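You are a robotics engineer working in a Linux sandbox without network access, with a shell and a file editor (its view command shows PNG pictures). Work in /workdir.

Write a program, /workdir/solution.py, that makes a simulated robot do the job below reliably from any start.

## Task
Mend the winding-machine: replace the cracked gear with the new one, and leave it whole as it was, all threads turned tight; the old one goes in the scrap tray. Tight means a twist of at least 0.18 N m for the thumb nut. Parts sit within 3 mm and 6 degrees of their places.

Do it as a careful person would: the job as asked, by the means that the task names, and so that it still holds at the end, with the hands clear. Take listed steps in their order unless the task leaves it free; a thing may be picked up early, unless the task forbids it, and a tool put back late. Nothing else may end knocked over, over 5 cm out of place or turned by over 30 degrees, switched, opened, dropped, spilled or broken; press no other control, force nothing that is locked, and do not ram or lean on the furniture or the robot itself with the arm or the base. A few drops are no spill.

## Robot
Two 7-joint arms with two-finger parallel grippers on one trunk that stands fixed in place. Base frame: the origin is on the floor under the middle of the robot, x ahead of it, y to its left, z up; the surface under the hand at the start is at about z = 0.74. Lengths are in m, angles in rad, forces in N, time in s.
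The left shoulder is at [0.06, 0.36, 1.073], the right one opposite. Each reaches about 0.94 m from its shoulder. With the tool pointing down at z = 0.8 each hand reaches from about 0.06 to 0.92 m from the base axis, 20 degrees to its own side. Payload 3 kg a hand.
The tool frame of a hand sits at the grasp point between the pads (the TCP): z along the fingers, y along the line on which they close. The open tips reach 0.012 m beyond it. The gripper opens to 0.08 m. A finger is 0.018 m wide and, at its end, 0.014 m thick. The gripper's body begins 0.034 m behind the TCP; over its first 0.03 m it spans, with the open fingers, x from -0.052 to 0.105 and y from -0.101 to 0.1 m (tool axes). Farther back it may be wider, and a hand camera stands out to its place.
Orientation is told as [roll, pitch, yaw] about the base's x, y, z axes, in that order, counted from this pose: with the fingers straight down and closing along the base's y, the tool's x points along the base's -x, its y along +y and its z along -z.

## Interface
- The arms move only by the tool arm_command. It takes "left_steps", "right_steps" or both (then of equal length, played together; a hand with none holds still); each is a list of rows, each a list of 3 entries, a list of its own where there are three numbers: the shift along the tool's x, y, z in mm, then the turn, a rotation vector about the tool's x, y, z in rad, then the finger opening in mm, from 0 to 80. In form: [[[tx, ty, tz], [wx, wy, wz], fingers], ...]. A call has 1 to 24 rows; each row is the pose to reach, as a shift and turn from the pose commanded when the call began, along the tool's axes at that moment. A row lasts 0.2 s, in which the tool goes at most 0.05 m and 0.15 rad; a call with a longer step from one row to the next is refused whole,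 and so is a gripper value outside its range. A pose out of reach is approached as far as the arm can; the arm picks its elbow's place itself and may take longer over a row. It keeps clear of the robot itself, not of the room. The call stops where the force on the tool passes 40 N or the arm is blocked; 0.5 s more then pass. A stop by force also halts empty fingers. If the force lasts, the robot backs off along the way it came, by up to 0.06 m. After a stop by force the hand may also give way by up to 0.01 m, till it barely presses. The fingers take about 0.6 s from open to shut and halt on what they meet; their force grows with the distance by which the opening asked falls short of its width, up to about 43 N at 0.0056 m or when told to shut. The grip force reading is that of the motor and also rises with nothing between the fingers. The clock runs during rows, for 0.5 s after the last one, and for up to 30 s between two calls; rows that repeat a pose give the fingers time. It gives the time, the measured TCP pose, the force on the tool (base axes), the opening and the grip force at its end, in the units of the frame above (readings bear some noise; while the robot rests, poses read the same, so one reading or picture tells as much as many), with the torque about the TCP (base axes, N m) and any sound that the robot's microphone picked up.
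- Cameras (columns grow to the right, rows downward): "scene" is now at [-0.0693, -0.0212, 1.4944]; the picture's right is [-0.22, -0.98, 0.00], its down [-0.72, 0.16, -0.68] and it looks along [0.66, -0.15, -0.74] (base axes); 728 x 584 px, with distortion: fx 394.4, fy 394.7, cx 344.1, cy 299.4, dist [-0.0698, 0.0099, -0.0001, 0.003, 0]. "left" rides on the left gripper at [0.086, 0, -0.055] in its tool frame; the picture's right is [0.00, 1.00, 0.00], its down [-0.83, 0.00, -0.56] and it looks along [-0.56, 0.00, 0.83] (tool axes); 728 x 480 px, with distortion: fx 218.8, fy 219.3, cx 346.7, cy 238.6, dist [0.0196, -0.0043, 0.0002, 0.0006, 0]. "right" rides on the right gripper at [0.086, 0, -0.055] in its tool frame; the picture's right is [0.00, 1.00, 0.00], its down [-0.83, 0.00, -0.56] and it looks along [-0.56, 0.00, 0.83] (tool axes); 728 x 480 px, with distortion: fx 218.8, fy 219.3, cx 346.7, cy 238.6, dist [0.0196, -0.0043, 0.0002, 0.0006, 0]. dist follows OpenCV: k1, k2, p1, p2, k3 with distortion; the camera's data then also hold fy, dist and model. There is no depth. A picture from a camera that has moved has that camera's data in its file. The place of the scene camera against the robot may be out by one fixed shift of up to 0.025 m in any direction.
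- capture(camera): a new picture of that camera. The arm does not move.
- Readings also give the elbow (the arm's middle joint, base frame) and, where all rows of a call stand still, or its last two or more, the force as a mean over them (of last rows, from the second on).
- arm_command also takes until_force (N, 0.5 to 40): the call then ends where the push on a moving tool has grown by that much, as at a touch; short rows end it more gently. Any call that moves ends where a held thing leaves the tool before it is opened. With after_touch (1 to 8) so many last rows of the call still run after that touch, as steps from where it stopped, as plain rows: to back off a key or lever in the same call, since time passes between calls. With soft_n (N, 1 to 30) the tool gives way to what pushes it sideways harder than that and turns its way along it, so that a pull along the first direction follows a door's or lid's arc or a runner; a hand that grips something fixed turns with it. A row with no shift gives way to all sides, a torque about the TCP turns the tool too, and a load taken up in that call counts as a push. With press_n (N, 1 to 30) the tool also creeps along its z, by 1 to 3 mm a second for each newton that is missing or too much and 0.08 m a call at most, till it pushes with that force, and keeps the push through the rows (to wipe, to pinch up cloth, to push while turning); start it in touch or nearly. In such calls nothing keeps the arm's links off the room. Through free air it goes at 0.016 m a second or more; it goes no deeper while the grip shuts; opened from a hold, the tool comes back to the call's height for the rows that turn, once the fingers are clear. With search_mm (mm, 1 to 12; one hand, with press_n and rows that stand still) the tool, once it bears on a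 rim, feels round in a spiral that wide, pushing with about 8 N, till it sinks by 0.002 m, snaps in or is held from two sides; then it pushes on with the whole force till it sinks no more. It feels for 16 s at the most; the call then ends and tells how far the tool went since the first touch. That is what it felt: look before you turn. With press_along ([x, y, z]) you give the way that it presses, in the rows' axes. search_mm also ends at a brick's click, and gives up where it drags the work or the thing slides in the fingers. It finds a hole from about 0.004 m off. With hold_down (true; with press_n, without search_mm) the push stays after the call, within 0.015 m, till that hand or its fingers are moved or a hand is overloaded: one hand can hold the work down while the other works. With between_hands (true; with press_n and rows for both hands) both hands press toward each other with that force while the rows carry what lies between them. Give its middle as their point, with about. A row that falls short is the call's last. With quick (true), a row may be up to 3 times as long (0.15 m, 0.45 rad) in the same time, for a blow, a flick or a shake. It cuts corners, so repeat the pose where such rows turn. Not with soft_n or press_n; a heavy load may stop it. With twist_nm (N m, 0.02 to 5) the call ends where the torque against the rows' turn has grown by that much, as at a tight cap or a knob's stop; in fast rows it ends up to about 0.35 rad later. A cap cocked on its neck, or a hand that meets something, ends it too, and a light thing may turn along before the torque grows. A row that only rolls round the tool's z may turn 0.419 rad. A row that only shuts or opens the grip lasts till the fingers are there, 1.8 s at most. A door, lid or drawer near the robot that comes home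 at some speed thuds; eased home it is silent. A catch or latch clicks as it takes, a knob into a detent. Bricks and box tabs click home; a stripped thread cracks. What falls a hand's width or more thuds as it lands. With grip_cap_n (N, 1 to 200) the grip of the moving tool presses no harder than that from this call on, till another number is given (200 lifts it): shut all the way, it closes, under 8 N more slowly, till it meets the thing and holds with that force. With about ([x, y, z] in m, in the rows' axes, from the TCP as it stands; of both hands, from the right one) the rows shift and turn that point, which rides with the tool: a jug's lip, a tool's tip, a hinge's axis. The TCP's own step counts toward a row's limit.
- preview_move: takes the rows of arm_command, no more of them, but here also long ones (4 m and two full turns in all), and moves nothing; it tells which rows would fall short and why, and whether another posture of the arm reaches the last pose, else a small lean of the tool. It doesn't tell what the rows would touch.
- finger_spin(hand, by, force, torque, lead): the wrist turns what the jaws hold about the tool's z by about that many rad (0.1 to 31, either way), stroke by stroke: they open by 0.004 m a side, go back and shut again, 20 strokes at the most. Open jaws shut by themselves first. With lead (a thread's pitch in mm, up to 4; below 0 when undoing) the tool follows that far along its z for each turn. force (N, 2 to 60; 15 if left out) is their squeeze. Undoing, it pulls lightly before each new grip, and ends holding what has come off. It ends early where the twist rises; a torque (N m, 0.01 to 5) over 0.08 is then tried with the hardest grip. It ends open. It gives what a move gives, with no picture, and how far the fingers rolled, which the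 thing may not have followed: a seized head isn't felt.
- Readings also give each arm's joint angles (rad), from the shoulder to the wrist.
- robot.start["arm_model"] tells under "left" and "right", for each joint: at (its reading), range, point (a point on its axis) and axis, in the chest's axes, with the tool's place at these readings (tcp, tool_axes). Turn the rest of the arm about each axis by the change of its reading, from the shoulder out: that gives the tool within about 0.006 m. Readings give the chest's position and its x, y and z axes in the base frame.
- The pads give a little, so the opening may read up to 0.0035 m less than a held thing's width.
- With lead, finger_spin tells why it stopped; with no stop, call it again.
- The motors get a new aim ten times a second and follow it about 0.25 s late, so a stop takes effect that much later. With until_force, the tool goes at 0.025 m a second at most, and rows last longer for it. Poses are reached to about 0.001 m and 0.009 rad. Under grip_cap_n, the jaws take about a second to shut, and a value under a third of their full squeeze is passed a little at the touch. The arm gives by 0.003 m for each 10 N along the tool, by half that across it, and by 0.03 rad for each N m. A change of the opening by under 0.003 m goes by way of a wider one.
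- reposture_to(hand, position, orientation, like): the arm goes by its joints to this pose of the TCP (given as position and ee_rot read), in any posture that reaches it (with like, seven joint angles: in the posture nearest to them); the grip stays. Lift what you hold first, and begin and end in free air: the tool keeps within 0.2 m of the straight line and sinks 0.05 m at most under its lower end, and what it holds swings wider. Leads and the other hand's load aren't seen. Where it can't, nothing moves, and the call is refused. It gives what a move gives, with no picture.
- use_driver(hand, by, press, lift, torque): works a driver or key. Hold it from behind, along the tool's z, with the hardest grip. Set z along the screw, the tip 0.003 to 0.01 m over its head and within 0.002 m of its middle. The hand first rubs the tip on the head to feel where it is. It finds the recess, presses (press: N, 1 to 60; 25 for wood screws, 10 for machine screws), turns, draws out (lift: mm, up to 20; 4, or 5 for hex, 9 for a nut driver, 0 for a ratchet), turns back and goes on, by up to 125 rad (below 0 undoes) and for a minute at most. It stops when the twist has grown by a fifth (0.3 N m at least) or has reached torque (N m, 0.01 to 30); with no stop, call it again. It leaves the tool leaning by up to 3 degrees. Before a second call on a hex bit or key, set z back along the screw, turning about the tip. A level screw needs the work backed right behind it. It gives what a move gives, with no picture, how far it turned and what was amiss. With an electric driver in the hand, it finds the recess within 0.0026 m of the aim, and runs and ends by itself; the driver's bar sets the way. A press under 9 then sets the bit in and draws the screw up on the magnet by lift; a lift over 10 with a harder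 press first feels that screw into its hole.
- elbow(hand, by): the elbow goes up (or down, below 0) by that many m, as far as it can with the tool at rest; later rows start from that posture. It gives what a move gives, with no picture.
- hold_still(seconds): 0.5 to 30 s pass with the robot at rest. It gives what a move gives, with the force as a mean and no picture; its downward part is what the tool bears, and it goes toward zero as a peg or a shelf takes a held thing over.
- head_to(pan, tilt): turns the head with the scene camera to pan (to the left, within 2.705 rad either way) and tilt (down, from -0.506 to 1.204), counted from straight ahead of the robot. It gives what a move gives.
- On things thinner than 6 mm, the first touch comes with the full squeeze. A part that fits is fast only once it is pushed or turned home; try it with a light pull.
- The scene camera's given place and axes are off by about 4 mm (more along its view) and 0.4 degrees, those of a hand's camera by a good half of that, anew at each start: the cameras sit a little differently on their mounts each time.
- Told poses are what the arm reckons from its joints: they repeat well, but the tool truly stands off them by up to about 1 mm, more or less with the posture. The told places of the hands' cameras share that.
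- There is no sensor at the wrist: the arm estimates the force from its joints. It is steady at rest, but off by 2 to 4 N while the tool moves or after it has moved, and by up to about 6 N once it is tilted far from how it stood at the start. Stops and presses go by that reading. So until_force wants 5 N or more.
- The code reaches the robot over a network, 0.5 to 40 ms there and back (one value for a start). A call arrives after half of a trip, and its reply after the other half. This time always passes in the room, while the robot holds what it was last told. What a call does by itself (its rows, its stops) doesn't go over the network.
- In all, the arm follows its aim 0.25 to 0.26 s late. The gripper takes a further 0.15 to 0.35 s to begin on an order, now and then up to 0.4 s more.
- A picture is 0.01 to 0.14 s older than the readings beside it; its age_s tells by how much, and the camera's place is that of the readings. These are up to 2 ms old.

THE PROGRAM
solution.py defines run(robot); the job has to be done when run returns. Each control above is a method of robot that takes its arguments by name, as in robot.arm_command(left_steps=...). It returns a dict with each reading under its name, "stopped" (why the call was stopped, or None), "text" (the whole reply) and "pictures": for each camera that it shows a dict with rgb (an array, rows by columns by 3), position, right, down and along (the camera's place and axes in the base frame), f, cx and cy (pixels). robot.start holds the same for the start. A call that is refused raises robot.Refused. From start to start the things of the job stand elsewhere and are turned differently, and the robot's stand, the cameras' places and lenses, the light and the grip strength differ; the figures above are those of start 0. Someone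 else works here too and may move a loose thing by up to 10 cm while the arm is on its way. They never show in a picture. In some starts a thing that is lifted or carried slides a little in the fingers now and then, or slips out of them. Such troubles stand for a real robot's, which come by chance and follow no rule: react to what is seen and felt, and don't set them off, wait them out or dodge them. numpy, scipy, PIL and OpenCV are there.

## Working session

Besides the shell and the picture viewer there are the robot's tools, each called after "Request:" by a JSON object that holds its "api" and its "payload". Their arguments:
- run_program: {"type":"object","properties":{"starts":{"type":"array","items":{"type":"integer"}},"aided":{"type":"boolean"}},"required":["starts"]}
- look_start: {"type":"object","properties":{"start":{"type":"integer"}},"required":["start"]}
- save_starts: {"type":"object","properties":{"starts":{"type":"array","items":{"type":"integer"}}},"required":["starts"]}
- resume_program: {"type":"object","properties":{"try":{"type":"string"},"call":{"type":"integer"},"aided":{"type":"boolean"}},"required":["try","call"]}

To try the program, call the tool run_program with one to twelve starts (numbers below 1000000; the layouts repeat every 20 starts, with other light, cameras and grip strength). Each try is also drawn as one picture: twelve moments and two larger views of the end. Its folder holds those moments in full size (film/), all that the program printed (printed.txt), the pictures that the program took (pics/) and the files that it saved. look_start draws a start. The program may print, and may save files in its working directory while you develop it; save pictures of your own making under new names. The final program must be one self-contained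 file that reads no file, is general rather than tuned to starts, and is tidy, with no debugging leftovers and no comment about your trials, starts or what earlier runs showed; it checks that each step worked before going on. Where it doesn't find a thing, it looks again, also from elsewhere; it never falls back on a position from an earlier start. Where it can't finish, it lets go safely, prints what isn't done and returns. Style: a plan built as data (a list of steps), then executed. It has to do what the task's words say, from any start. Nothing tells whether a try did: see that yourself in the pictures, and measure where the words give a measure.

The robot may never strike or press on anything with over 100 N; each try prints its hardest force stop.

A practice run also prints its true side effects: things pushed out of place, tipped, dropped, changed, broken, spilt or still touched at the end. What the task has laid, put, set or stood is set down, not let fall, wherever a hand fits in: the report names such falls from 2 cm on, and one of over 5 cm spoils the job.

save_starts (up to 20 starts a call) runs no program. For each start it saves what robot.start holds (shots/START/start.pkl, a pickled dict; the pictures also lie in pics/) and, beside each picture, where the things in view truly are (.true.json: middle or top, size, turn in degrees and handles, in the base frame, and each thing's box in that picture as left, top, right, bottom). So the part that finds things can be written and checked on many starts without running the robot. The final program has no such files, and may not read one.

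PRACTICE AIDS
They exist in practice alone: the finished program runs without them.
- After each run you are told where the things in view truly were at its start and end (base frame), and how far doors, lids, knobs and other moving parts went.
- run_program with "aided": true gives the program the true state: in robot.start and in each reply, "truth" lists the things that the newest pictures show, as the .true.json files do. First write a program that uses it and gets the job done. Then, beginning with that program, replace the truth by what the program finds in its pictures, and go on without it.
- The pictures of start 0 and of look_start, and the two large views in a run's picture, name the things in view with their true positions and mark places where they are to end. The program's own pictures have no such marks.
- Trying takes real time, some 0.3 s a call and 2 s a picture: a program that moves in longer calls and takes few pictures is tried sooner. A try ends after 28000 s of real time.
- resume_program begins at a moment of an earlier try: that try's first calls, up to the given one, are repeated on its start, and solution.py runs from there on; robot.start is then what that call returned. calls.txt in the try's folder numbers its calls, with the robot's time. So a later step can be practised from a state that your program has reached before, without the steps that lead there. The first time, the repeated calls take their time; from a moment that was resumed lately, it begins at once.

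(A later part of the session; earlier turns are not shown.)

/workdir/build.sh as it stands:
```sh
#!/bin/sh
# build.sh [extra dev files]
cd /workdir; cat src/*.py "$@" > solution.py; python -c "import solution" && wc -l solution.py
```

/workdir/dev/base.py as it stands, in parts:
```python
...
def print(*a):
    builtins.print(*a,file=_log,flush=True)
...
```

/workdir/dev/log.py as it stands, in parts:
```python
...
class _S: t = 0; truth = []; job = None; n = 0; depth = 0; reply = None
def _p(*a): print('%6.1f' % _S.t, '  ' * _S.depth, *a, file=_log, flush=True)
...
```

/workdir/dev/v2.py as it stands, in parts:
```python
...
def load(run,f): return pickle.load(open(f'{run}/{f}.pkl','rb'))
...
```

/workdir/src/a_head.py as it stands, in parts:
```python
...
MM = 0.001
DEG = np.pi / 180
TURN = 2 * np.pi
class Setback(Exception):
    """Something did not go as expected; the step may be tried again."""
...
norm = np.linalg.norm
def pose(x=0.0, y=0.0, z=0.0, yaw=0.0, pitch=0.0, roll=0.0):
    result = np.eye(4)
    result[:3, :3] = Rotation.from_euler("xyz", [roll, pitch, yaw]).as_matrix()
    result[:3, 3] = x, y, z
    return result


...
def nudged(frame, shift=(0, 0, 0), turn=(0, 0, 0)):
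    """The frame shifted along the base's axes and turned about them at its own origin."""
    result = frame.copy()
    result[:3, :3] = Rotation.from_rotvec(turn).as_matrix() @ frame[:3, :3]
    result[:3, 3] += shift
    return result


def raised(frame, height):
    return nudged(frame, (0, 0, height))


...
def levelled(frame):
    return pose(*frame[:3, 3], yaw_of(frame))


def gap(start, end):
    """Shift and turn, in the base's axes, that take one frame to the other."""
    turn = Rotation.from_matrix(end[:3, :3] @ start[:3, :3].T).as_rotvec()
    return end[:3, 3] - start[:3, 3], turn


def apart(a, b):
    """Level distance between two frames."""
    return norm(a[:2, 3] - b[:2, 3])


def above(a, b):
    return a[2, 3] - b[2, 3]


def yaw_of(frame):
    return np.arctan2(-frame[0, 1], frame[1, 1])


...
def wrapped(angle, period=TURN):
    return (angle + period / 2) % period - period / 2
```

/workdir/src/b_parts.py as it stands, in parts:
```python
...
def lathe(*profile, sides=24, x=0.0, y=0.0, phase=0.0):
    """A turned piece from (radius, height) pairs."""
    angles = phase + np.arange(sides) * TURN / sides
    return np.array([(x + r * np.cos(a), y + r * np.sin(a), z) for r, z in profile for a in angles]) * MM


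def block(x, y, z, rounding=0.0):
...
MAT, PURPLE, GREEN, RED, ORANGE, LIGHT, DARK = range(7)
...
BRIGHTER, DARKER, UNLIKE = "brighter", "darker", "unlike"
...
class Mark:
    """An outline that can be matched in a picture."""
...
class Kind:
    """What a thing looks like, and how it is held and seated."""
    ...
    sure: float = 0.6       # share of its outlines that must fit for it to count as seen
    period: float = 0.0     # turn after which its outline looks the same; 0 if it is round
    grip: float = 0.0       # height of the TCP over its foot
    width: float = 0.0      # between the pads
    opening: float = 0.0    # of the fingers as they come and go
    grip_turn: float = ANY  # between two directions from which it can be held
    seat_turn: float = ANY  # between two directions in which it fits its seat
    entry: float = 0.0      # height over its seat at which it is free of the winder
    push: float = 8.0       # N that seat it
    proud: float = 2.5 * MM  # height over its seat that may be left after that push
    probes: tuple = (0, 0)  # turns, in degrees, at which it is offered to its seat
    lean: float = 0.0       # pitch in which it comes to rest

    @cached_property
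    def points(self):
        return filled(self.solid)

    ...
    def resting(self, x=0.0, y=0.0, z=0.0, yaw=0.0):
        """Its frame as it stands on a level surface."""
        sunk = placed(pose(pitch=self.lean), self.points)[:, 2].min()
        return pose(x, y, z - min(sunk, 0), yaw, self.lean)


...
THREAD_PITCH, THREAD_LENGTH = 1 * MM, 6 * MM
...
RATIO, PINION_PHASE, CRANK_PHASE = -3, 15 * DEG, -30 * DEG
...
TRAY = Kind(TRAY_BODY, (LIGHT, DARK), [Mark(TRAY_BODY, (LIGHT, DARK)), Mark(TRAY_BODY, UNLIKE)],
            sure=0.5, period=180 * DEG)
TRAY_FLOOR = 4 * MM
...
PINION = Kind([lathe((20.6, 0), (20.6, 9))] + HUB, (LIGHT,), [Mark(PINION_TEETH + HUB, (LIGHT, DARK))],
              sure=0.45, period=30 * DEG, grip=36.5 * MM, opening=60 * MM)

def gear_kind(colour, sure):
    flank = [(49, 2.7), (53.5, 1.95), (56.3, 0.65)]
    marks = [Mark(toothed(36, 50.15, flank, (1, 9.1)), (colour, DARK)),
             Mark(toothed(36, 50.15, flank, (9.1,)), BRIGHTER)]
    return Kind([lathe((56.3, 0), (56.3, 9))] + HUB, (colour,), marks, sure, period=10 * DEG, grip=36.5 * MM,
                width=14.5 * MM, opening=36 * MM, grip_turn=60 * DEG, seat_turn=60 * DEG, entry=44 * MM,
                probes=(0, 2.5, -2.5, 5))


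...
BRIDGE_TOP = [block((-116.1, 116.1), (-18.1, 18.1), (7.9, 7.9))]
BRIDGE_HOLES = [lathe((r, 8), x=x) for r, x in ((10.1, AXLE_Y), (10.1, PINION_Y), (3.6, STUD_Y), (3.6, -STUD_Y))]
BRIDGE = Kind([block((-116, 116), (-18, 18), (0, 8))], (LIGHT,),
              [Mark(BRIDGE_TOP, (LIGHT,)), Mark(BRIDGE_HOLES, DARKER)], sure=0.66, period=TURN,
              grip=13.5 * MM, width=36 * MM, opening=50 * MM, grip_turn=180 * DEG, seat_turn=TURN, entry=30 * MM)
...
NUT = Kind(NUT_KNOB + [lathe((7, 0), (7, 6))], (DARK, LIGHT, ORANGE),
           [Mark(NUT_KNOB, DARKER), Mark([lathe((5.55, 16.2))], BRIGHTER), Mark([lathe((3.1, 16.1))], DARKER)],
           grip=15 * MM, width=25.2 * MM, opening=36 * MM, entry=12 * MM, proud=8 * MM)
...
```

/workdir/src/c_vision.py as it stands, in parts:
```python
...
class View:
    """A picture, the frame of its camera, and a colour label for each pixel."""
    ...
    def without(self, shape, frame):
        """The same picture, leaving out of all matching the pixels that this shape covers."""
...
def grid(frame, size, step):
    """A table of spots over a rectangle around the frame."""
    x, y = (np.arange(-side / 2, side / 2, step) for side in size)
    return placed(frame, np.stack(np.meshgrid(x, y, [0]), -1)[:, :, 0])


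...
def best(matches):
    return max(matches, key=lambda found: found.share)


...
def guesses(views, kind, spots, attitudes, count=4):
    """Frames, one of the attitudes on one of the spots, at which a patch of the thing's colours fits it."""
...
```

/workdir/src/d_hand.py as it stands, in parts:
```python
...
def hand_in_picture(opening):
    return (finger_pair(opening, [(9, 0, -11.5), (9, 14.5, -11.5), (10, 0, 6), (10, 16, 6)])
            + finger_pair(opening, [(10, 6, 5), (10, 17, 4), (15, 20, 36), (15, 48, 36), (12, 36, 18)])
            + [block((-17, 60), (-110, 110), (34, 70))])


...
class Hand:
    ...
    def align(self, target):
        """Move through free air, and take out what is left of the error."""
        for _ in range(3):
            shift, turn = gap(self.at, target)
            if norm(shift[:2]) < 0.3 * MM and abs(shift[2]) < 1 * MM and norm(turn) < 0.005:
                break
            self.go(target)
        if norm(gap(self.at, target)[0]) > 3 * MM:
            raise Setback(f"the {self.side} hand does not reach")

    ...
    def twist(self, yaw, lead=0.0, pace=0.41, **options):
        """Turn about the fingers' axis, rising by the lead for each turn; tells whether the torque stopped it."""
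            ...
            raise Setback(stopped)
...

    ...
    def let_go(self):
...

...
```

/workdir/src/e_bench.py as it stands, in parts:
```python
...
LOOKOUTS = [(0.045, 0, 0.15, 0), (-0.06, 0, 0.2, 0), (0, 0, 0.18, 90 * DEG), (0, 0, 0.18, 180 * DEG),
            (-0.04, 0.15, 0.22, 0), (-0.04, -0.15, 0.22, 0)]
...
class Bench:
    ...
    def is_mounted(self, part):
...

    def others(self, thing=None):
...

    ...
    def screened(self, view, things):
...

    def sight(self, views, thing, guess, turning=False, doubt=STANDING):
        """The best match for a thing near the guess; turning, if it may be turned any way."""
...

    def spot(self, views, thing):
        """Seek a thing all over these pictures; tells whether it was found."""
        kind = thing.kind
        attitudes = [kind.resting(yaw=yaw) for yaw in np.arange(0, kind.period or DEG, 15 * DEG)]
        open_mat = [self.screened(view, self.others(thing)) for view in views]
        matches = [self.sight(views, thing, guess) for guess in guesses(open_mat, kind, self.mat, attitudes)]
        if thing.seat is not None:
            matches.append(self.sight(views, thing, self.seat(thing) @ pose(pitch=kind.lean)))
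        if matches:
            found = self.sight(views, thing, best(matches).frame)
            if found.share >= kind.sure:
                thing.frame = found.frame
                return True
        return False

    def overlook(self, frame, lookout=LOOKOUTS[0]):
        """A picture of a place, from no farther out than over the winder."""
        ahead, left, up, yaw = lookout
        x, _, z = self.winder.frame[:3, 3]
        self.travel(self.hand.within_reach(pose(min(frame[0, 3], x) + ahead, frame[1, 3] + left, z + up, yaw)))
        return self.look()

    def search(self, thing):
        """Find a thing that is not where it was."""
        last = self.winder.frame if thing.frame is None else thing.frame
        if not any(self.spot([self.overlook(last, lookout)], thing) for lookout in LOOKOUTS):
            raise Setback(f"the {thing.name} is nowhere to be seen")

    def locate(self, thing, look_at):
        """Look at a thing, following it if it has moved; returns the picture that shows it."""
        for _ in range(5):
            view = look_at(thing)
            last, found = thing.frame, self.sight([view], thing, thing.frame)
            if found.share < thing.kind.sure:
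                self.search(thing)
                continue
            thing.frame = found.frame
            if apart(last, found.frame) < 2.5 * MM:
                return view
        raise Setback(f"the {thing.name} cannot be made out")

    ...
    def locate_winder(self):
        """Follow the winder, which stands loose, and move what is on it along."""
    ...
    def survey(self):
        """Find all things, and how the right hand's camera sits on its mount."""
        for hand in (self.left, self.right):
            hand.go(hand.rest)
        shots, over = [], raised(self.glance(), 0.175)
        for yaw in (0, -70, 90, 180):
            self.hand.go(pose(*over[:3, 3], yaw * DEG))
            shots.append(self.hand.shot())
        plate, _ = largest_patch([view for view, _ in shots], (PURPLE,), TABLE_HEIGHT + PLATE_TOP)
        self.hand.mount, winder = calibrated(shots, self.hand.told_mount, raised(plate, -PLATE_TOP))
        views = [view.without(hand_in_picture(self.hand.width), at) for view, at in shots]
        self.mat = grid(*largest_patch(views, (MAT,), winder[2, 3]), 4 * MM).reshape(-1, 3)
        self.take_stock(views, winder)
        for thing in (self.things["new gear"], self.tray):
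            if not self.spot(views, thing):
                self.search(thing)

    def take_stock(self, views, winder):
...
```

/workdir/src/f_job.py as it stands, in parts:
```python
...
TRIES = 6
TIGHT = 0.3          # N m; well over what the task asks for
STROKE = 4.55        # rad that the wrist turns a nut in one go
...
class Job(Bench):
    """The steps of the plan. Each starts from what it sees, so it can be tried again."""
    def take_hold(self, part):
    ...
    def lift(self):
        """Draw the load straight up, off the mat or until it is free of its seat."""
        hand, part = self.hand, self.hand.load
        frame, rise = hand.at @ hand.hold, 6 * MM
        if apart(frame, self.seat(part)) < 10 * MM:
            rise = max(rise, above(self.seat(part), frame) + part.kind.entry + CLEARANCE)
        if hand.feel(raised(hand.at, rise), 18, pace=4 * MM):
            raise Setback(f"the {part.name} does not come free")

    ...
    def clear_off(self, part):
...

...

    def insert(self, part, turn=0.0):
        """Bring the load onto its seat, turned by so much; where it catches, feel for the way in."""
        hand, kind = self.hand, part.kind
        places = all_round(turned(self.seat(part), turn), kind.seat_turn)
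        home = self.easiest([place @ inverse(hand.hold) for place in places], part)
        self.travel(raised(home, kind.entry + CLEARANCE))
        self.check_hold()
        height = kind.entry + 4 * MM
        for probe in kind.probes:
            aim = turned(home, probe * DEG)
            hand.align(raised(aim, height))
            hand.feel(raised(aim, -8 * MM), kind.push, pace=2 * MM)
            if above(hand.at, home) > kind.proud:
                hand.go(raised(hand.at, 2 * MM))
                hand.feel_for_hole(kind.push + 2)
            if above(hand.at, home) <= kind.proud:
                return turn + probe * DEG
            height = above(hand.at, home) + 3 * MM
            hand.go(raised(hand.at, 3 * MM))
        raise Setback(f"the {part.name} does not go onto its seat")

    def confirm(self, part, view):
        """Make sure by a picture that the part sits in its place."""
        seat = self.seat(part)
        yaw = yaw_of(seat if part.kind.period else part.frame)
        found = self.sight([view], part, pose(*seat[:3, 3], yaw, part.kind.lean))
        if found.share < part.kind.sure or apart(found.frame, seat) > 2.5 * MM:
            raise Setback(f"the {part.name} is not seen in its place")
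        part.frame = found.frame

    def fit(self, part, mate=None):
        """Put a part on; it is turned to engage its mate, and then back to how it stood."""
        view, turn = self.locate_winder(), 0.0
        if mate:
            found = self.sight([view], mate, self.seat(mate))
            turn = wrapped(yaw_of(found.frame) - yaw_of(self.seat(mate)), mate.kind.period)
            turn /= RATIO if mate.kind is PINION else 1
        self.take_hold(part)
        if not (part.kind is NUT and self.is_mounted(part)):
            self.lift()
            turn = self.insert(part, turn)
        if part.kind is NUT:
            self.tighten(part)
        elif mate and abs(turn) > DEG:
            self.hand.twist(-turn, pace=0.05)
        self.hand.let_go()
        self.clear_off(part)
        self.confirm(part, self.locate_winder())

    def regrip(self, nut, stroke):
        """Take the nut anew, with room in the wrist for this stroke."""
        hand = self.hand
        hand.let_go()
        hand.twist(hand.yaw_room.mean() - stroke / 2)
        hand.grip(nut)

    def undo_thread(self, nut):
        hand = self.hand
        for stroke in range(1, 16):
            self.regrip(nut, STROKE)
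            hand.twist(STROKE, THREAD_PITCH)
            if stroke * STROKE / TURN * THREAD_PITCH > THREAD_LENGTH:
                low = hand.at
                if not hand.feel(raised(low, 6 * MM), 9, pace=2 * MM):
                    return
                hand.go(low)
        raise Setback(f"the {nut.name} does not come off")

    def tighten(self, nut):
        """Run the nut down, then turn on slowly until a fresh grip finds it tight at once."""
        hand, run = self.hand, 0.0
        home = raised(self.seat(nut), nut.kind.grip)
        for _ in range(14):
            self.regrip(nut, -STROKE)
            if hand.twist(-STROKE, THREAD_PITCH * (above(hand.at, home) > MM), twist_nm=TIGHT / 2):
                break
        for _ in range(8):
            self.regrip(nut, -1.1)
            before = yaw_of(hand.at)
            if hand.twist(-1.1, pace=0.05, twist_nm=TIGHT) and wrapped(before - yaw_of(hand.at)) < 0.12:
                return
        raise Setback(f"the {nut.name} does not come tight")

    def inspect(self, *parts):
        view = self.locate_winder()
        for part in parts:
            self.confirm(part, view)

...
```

```bash
cd /workdir; cat > dev/x1.py <<'E'
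def ramp(job, nut):
    hand = job.hand
    job.take_hold(nut)
    def ny(): return [(t['yaw']) for t in _S.truth if t['name'] in ('thumb nut', 'winder base') and 'centre' in t]
    hand.twist(1.2); _p('RAMP loose', ny())
    for nm in (.1, .1, .15, .15, .2, .2, .25, .25, .3, .3, .35, .35, .4, .4, .5, .5, .6, .7, .8, 1.0, 1.2):
        job.regrip(nut, -1.1); b = yaw_of(hand.at)
        s = hand.twist(-1.1, pace=0.05, twist_nm=nm)
        _p('RAMP', nm, s, 'went %.2f' % wrapped(b - yaw_of(hand.at)), ny(), hand.heard, _S.reply['right_grip_force'])
        if hand.heard or not s and nm > .3: break
    hand.let_go(); job.clear_off(nut)
PLAN = PLAN[:2] + [(ramp, 'first nut'), PLAN[-1]]
E
./build.sh dev/log.py dev/x1.py; rm -f log.txt
```

```text
1248 solution.py
```

Request:
{"api": "run_program", "payload": {"starts": [1,3], "aided": true}}

```text
start 1: the program ran to its end; ended at 173 s after 129 calls; force stops 0; side effects: none; picture: runs/011_start1/film.png
truly, at the start (base frame, m): pinion middle [0.535, -0.143, 0.786], turned -75.0 degrees; gear middle [0.481, -0.346, 0.768], turned -9.0 degrees; gear bridge middle [0.535, -0.1, 0.787], turned -90.0 degrees; crank middle [0.521, -0.062, 0.813], turned 150.0 degrees; winding cone middle [0.535, -0.143, 0.834], turned -75.0 degrees; axle cap middle [0.535, -0.07, 0.811], turned -90.0 degrees; thumb nut middle [0.535, 0.0, 0.799], turned -90.0 degrees; thumb nut middle [0.535, -0.2, 0.799], turned -90.0 degrees; cracked gear middle [0.538, -0.07, 0.786], turned -90.0 degrees; scrap tray top [0.56, 0.235, 0.755], turned -90.0 degrees; scrap tray middle [0.56, 0.235, 0.761], turned -90.0 degrees; winder base middle [0.535, -0.1, 0.782], turned -90.0 degrees; project board middle [0.495, -0.1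, 0.745], turned -90.0 degrees; winder leaflet middle [0.795, -0.115, 0.873], turned -94.0 degrees
truly, at the end (base frame, m): pinion middle [0.534, -0.143, 0.786], turned -75.0 degrees; gear middle [0.481, -0.346, 0.768], turned -9.0 degrees; gear bridge middle [0.535, -0.1, 0.787], turned -90.0 degrees; crank middle [0.521, -0.062, 0.813], turned 150.0 degrees; winding cone middle [0.39, 0.139, 0.792], turned -75.0 degrees; axle cap middle [0.535, -0.07, 0.811], turned -90.0 degrees; thumb nut middle [0.535, 0.0, 0.799], turned -90.0 degrees; thumb nut middle [0.534, -0.2, 0.799], turned -126.0 degrees; cracked gear middle [0.538, -0.07, 0.786], turned -90.0 degrees; scrap tray top [0.56, 0.235, 0.755], turned -90.0 degrees; scrap tray middle [0.56, 0.235, 0.761], turned -90.0 degrees
The winder is mended.

start 3: the program ran to its end; ended at 177 s after 125 calls; force stops 0; side effects: none; picture: runs/011_start3/film.png
truly, at the start (base frame, m): pinion middle [0.635, -0.293, 0.786], turned -75.0 degrees; gear middle [0.639, -0.571, 0.768], turned 121.0 degrees; gear bridge middle [0.635, -0.25, 0.787], turned -90.0 degrees; crank middle [0.621, -0.212, 0.813], turned 150.0 degrees; winding cone middle [0.635, -0.293, 0.834], turned -75.0 degrees; axle cap middle [0.635, -0.22, 0.811], turned -90.0 degrees; thumb nut middle [0.635, -0.15, 0.799], turned -90.0 degrees; thumb nut middle [0.635, -0.35, 0.799], turned -90.0 degrees; cracked gear middle [0.638, -0.22, 0.786], turned -90.0 degrees; scrap tray top [0.66, 0.085, 0.755], turned -90.0 degrees; project board middle [0.595, -0.25, 0.745], turned -90.0 degrees; winder base middle [0.635, -0.25, 0.782], turned -90.0 degrees; scrap tray middle [0.66, 0.085, 0.761], turned -90.0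 degrees
truly, at the end (base frame, m): pinion middle [0.635, -0.293, 0.786], turned -75.0 degrees; gear middle [0.639, -0.571, 0.768], turned 121.0 degrees; gear bridge middle [0.635, -0.25, 0.787], turned -90.0 degrees; crank middle [0.621, -0.212, 0.813], turned 150.0 degrees; winding cone middle [0.49, -0.011, 0.792], turned -75.0 degrees; axle cap middle [0.635, -0.22, 0.811], turned -90.0 degrees; thumb nut middle [0.635, -0.15, 0.799], turned -90.0 degrees; thumb nut middle [0.635, -0.35, 0.799], turned -127.0 degrees; cracked gear middle [0.638, -0.22, 0.786], turned -90.0 degrees; scrap tray top [0.66, 0.085, 0.755], turned -90.0 degrees; project board middle [0.595, -0.25, 0.745], turned -90.0 degrees; winder base middle [0.635, -0.25, 0.782], turned -90.0 degrees
The winder is mended.
```

```bash
cd /workdir; grep -h RAMP runs/011_*/log.txt
```

```text
  84.7  RAMP loose [-90.0, -22.0, -90.0]
  93.0  RAMP 0.1 False went 1.10 [-90.0, -85.0, -90.0]  36.7
  98.4  RAMP 0.1 True went 0.21 [-90.0, -97.0, -90.0]  37.2
 103.1  RAMP 0.15 True went 0.14 [-90.0, -104.0, -90.0]  36.8
 107.4  RAMP 0.15 True went 0.03 [-90.0, -107.0, -90.0]  36.3
 111.3  RAMP 0.2 True went 0.04 [-90.0, -111.0, -90.0]  36.7
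 115.5  RAMP 0.2 True went 0.02 [-90.0, -113.0, -90.0]  37.0
 119.3  RAMP 0.25 True went 0.02 [-90.0, -114.0, -90.0]  37.0
 123.4  RAMP 0.25 True went 0.03 [-90.0, -114.0, -90.0]  36.8
 127.2  RAMP 0.3 True went 0.02 [-90.0, -113.0, -90.0]  36.8
 131.4  RAMP 0.3 True went 0.02 [-90.0, -113.0, -90.0]  37.2
 135.3  RAMP 0.35 True went 0.04 [-90.0, -114.0, -90.0]  36.9
 139.8  RAMP 0.35 True went 0.09 [-90.0, -117.0, -90.0]  37.3
 144.2  RAMP 0.4 True went 0.09 [-90.0, -118.0, -90.0]  37.2
 148.4  RAMP 0.4 True went 0.10 [-90.0, -118.0, -90.0]  36.6
 153.7  RAMP 0.5 True went 0.17 [-90.0, -121.0, -90.0]  36.8
 158.4  RAMP 0.5 True went 0.16 [-90.0, -122.0, -90.0]  37.2
 167.9  RAMP 0.6 False went 1.10 [-90.0, -126.0, -90.0]  36.3
  87.1  RAMP loose [-90.0, -21.0, -90.0]
  95.1  RAMP 0.1 False went 1.10 [-90.0, -82.0, -90.0]  41.3
 100.5  RAMP 0.1 True went 0.05 [-90.0, -85.0, -90.0]  40.9
 106.6  RAMP 0.15 True went 0.32 [-90.0, -98.0, -90.0]  40.8
 110.4  RAMP 0.15 True went 0.06 [-90.0, -101.0, -90.0]  41.0
 114.3  RAMP 0.2 True went 0.05 [-90.0, -106.0, -90.0]  41.2
 118.1  RAMP 0.2 True went 0.02 [-90.0, -106.0, -90.0]  41.2
 121.9  RAMP 0.25 True went 0.02 [-90.0, -106.0, -90.0]  40.5
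 125.8  RAMP 0.25 True went 0.04 [-90.0, -107.0, -90.0]  41.5
 130.2  RAMP 0.3 True went 0.09 [-90.0, -110.0, -90.0]  41.4
 134.4  RAMP 0.3 True went 0.07 [-90.0, -109.0, -90.0]  40.6
 138.4  RAMP 0.35 True went 0.07 [-90.0, -109.0, -90.0]  40.8
 143.6  RAMP 0.35 True went 0.25 [-90.0, -119.0, -90.0]  41.0
 149.2  RAMP 0.4 True went 0.25 [-90.0, -120.0, -90.0]  41.1
 154.9  RAMP 0.4 True went 0.30 [-90.0, -122.0, -90.0]  41.5
 161.2  RAMP 0.5 True went 0.33 [-90.0, -123.0, -90.0]  41.1
 171.4  RAMP 0.5 False went 1.09 [-90.0, -127.0, -90.0]  40.9
```

```bash
cd /workdir
cat > dev/v3.py <<'E'
exec(open('dev/v2.py').read())
def P(run,n):
    run=glob.glob(f'runs/{run}')[0]
    p=pickle.load(open(f'{run}/p{n:03d}.pkl','rb')); p['rgb']=cv2.imread(f'{run}/p{n:03d}.png')[:,:,::-1]
    v=View(p,p['at']@p['mount']).without(hand_in_picture(p['w']),p['at']); v.p=p; return v
class FakeRobot:
    start=pickle.load(open('shots/3/start.pkl','rb'))
def B(v):
    b=Job(FakeRobot)
    for k,t in b.things.items(): t.frame=v.p['frames'][k]; t.seat=v.p['seats'][k]
    b.hand.at=v.p['at']; b.hand.width=v.p['w']; b.hand.hold=v.p['hold']; b.hand.load=b.things.get(v.p['load'])
    if b.winder.frame is not None:
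        b.mat=grid(nudged(levelled(b.winder.frame),(-.04,0,0)),(.325,.85),.004).reshape(-1,3)
    return b
PAL=np.array([(128,128,0),(128,0,128),(0,200,0),(0,0,255),(0,140,255),(255,255,255),(30,30,30)],np.uint8)
def lab(v): return np.hstack([v.rgb[:,:,::-1].astype(np.uint8),(PAL[v.labels]*(0.4+0.6*v.visible[...,None])).astype(np.uint8)])[::-1,::-1].copy()
def pics(run,pat):
    import re
    n=0;out=[]
    for l in open(glob.glob(f'runs/{run}')[0]+'/log.txt'):
        m=re.search(r'PIC (\d+)',l)
        if m: n=int(m.group(1))
        if re.search(pat,l) and n not in out: out.append(n)
    return out
E
python - <<'E'
exec(open('dev/v3.py').read())
print(pics('010_start3','SIGHT scrap'),pics('010_start1','SIGHT scrap'),pics('010_start8','SIGHT scrap'))
ims=[lab(P('010_start3',6)),lab(P('010_start3',8)),lab(P('010_start1',42))]
cv2.imwrite('v/c.png',np.vstack(ims))
E
```

```text
[5, 6, 7, 8, 33, 34, 35, 37] [5, 6, 7, 32, 34] [5, 6, 31, 32, 33, 35, 37]
```

View /workdir/v/c.png

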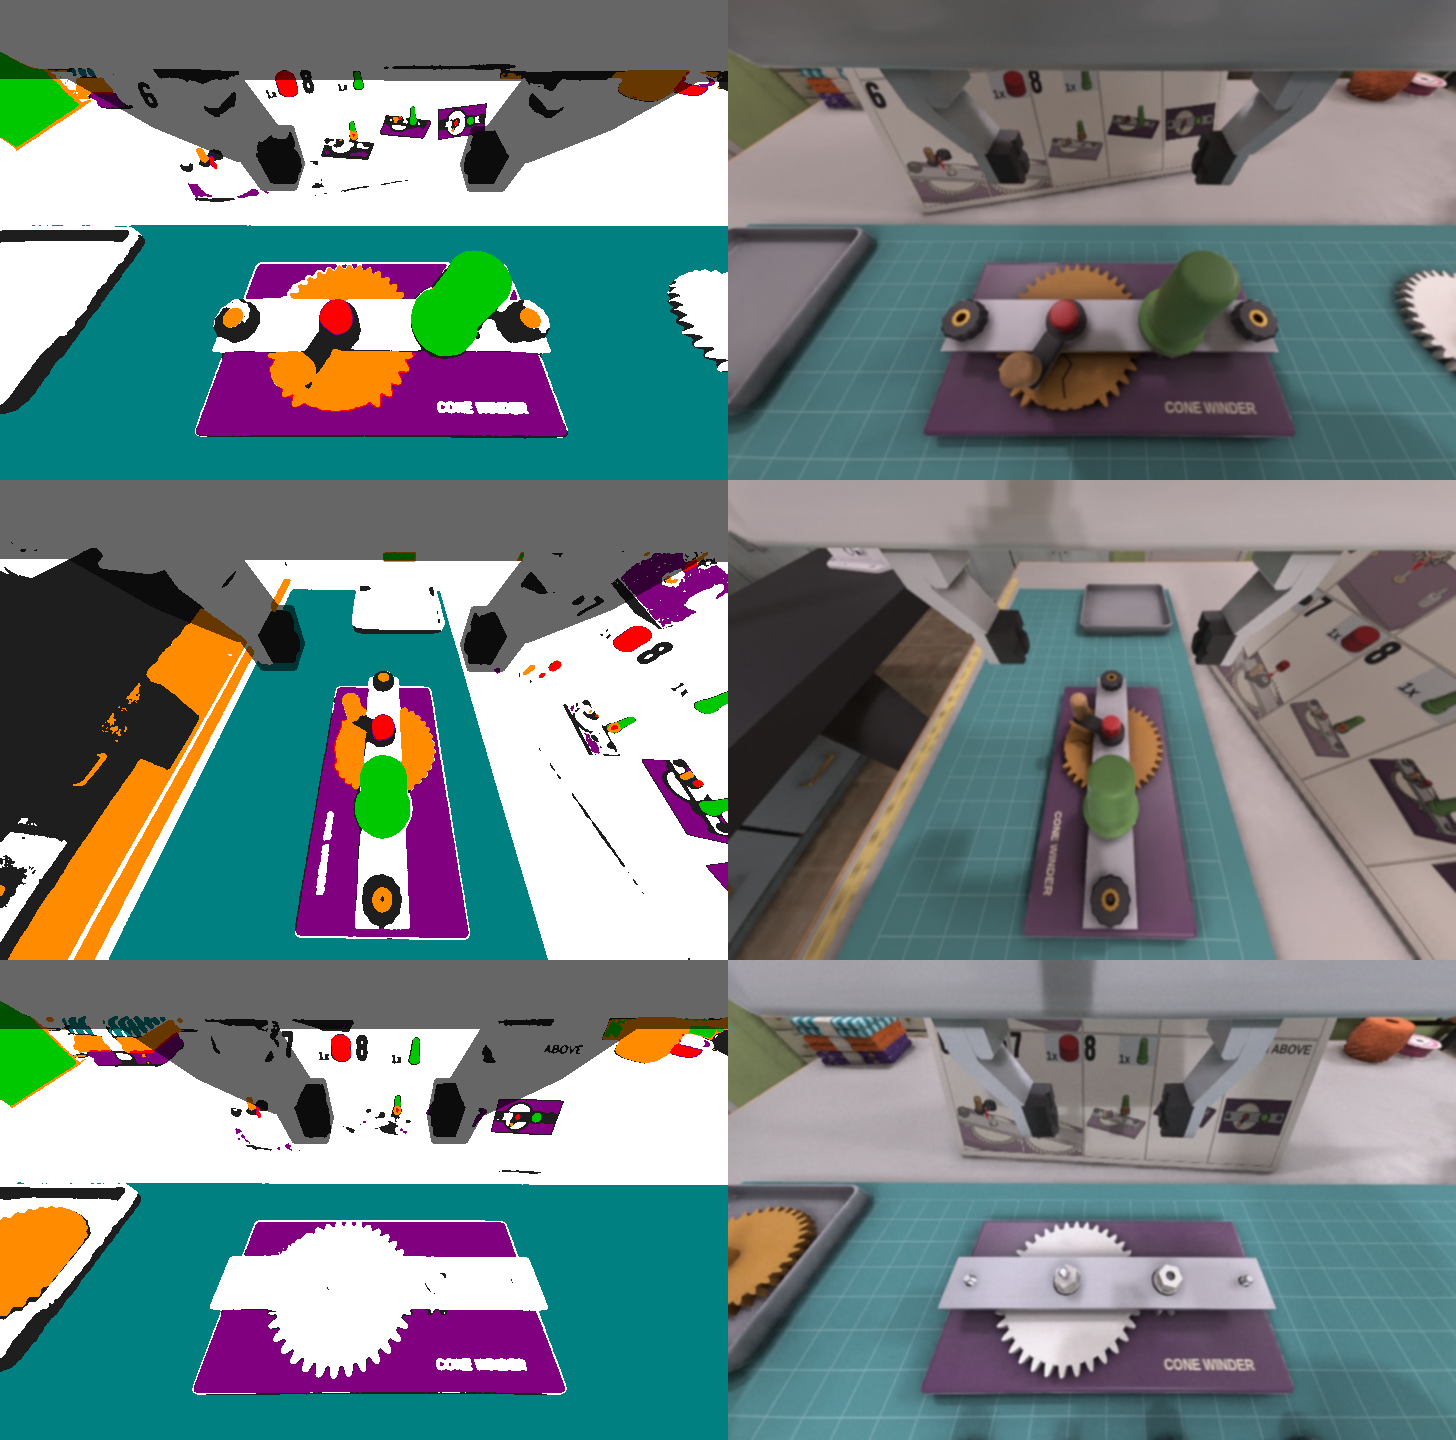

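```bash
cd /workdir; cat > dev/t14.py <<'E'
exec(open('dev/v3.py').read())
MID=[block((-106,106),(-20,20),(7.9,7.9))]
sets={'old':BRIDGE.marks,
'a':[Mark(BRIDGE_TOP,UNLIKE),Mark(BRIDGE_TOP,(LIGHT,),MID),Mark(BRIDGE_HOLES,DARKER)],
'b':[Mark(BRIDGE_TOP,(LIGHT,)),Mark(BRIDGE_TOP,(LIGHT,),MID),Mark(BRIDGE_HOLES,DARKER)],
'c':[Mark(BRIDGE_TOP,(LIGHT,)),Mark(BRIDGE_TOP,(LIGHT,),MID),Mark(BRIDGE_HOLES,UNLIKE)]}
for run in ('010_start1','010_start3','010_start8'):
  for n in pics(run,'SIGHT bridge')[:6]:
    v=P(run,n); b=B(v); br=b.things['bridge']; F=br.frame
    s=''
    for k,m in sets.items():
        BRIDGE.marks=m
        r=b.sight([v],br,F); w=[b.sight([v],br,F@pose(d)) for d in (-.03,-.015,.015,.03)]; w=max([x.share for x in w if apart(x.frame,F)>.003]+[0])
        s+=' %s %.2f/%.2f d%.1f'%(k,r.share,w,apart(r.frame,F)*1000)
    print(run,n,'yaw%d'%(yaw_of(v.p['at'])/DEG),'mounted' if b.is_mounted(br) else 'parked ',s)
E
python dev/t14.py
```

```text
010_start1 29 yaw90 mounted  old 0.81/0.49 d0.6 a 0.88/0.44 d0.6 b 0.87/0.44 d0.6 c 0.92/0.46 d0.7
010_start1 31 yaw89 parked   old 0.98/0.55 d0.5 a 0.99/0.42 d0.5 b 0.99/0.42 d0.5 c 0.99/0.43 d0.5
010_start1 40 yaw90 parked   old 0.99/0.57 d0.3 a 0.99/0.41 d0.3 b 0.99/0.41 d0.3 c 0.99/0.44 d0.3
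010_start1 42 yaw0 mounted  old 0.61/0.29 d0.4 a 0.87/0.36 d0.5 b 0.74/0.24 d0.5 c 0.79/0.30 d0.5
010_start1 44 yaw89 mounted  old 0.58/0.39 d0.5 a 0.77/0.43 d0.5 b 0.72/0.35 d0.5 c 0.79/0.39 d0.3
010_start1 45 yaw0 mounted  old 0.61/0.28 d0.4 a 0.86/0.37 d0.5 b 0.73/0.23 d0.5 c 0.77/0.26 d0.5
010_start3 30 yaw89 mounted  old 0.81/0.50 d1.0 a 0.83/0.43 d1.0 b 0.83/0.44 d1.0 c 0.82/0.46 d0.7
010_start3 32 yaw90 parked   old 1.00/0.50 d1.0 a 1.00/0.40 d1.0 b 1.00/0.39 d1.0 c 1.00/0.42 d1.0
010_start3 50 yaw90 parked   old 1.00/0.54 d0.3 a 1.00/0.41 d0.3 b 1.00/0.48 d0.3 c 1.00/0.42 d0.3
010_start3 52 yaw0 mounted  old 0.76/0.37 d0.2 a 0.89/0.38 d0.2 b 0.83/0.29 d0.2 c 0.86/0.31 d0.2
010_start3 73 yaw0 mounted  old 0.65/0.53 d0.4 a 0.92/0.51 d0.4 b 0.78/0.33 d0.4 c 0.78/0.33 d0.4
010_start3 74 yaw0 mounted  old 0.66/0.52 d0.5 a 0.94/0.53 d0.5 b 0.80/0.33 d0.5 c 0.80/0.33 d0.5
010_start8 28 yaw89 mounted  old 0.83/0.53 d0.1 a 0.86/0.48 d0.1 b 0.86/0.46 d0.1 c 0.89/0.48 d0.2
010_start8 30 yaw89 parked   old 0.97/0.56 d1.4 a 0.98/0.41 d1.4 b 0.98/0.41 d1.4 c 0.98/0.43 d1.4
010_start8 43 yaw89 parked   old 0.95/0.55 d0.3 a 0.97/0.42 d0.3 b 0.97/0.40 d0.3 c 0.97/0.43 d0.3
010_start8 45 yaw0 mounted  old 0.75/0.37 d1.0 a 0.90/0.40 d1.0 b 0.84/0.29 d1.0 c 0.86/0.37 d1.0
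```

```bash
cd /workdir; cat > dev/ed.py <<'E'
def sub(f,*pairs):
    f='/workdir/src/'+f; s=open(f).read()
    for a,b in zip(pairs[::2],pairs[1::2]):
        assert s.count(a)==1,(s.count(a),a)
        s=s.replace(a,b)
    open(f,'w').write(s)
def span(f,a,b,new):
    f='/workdir/src/'+f; s=open(f).read(); assert s.count(a)==1,(s.count(a),a); i=s.index(a); j=s.index(b,i+1)
    open(f,'w').write(s[:i]+new+s[j:])
E
python - <<'E'
exec(open('dev/ed.py').read())
sub('b_parts.py','''              [Mark(BRIDGE_TOP, (LIGHT,)), Mark(BRIDGE_HOLES, DARKER)], sure=0.66, period=TURN,''','''              [Mark(BRIDGE_TOP, (LIGHT,)), BRIDGE_ENDS, Mark(BRIDGE_HOLES, UNLIKE)], period=TURN,''',
'BRIDGE = Kind(','BRIDGE_ENDS = Mark(BRIDGE_TOP, (LIGHT,), [block((-106, 106), (-20, 20), (7.9, 7.9))])\nBRIDGE = Kind(',
'period=10 * DEG, grip=36.5 * MM','period=10 * DEG, grip=38 * MM','width=14.5 * MM','width=14 * MM',
'push: float = 8.0       # N that seat it','push: float = 7.0       # N that seat it or draw it off',
'sure=0.5, period=180','sure=0.62, period=180',
', grip=36.5 * MM, opening=60 * MM)',')')
span('e_bench.py','    def spot(','    def overlook','''    def spot(self, views, thing):
        """The best match for a thing anywhere in these pictures."""
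        kind = thing.kind
        attitudes = [kind.resting(yaw=yaw) for yaw in np.arange(0, kind.period or DEG, 15 * DEG)]
        frames = guesses([self.screened(view, self.others(thing)) for view in views], kind, self.mat, attitudes)
        frames.append(self.winder.frame if thing.seat is None else self.seat(thing) @ pose(pitch=kind.lean))
        found = best(self.sight(views, thing, frame) for frame in frames)
        beside = lathe((5, 0), sides=4) if found.share < kind.sure + 0.15 else [(0, 0, 0)]
        return best([found] + [self.sight(views, thing, nudged(found.frame, shift)) for shift in beside])

''')
span('e_bench.py','    def search(','    def locate(','''    def search(self, thing, around):
        """Look for a thing from several sides of a place, and from over each likely spot."""
        for lookout in LOOKOUTS:
            found = self.spot([self.overlook(around, lookout)], thing)
            if thing.kind.sure / 2 < found.share < thing.kind.sure:
                found = self.spot([self.overlook(found.frame)], thing)
            if found.share >= thing.kind.sure:
                return found.frame
        raise Setback(f"the {thing.name} is nowhere to be seen")

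''')
sub('e_bench.py','''                self.search(thing)
                continue''','''                thing.frame = self.search(thing, last)
                continue''','''            if not self.spot(views, thing):
                self.search(thing)
''','''            found = self.spot(views, thing)
            thing.frame = found.frame if found.share >= thing.kind.sure else self.search(thing, found.frame)
''')
sub('d_hand.py','''        for _ in range(3):
            shift, turn = gap(self.at, target)
            if norm(shift[:2]) < 0.3 * MM''','''        for _ in range(2):
            shift, turn = gap(self.at, target)
            if norm(shift[:2]) < 0.45 * MM''')
span('f_job.py','    def tighten(','    def inspect','''    def tighten(self, nut):
        """Run the nut down, the last bit slowly, until two fresh grips in a row find it tight."""
        hand, home = self.hand, raised(self.seat(nut), nut.kind.grip)
        left, slowly, firm = THREAD_LENGTH / THREAD_PITCH * TURN, False, 0
        for _ in range(40):
            stroke, pace, torque = (1.1, 0.05, TIGHT) if slowly else (STROKE, 0.41, TIGHT / 2)
            self.regrip(nut, -stroke)
            room = hand.yaw_room[0]
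            stopped = hand.twist(-stroke, THREAD_PITCH * (above(hand.at, home) > MM), pace, twist_nm=torque)
            left -= hand.yaw_room[0] - room
            firm = firm + 1 if slowly and stopped else 0
            if firm == 2:
                return
            slowly = stopped or left < STROKE
        raise Setback(f"the {nut.name} does not come tight")

''')
span('f_job.py','    def confirm(','    def regrip','''    def confirm(self, part, view):
        """Make sure by a picture that the part sits in its place."""
        seat, kind = self.seat(part), part.kind
        found = self.sight([view], part, pose(*seat[:3, 3], yaw_of(seat if kind.period else part.frame), kind.lean))
        if found.share < kind.sure or apart(found.frame, seat) > 2.5 * MM:
            raise Setback(f"the {part.name} is not seen in its place")
        part.frame = found.frame
        if kind.period and abs(self.askew(part, part.frame, kind.period)) > 3.5 * DEG:
            raise Setback(f"the {part.name} is turned from how it stood")

    def askew(self, part, frame, period):
        return wrapped(yaw_of(frame) - yaw_of(self.seat(part)), period)

    def fit(self, part, mate=None):
        """Put a part on; if it has a mate, it is turned to engage that, and then back to how it stood."""
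        hand, view, turn = self.hand, self.locate_winder(), 0.0
        if mate:
            turn = self.askew(mate, self.sight([view], mate, self.seat(mate)).frame, mate.kind.period)
            turn /= RATIO if mate.kind is PINION else 1
        self.take_hold(part)
        if not self.is_mounted(part):
            self.lift()
            self.insert(part, turn)
        if part.kind is NUT:
            self.tighten(part)
        elif mate:
            hand.twist(-self.askew(part, hand.at @ hand.hold, part.kind.seat_turn), pace=0.05)
        hand.let_go()
        self.clear_off(part)
        self.confirm(part, self.locate_winder())

''')
sub('f_job.py','TIGHT = 0.3          #','TIGHT = 0.35         #','rise), 18, pace','rise), part.kind.push, pace','6 * MM), 9, pace','6 * MM), nut.kind.push, pace','return turn + probe * DEG','return','kind.push + 2','kind.push + 3','def insert(self, part, turn=0.0)','def insert(self, part, turn)')
E
cat > dev/sum.sh <<'E'
#!/bin/sh
# sum.sh NNN : setbacks and anomalies
for d in runs/$1_*; do echo "== $d"; grep 'SETBACK\|> search\|REFUSED\|Trace\|HEARD [^ps]\|press_n' $d/log.txt | sed 's/  */ /g; s/\. [rl] 4 .*press_n.*->/FEEL/' | cut -c1-${2:-70} | tr '\n' '|'; echo; done
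E
chmod +x dev/sum.sh; ./build.sh dev/log.py; rm -f log.txt
```

```text
1240 solution.py
```

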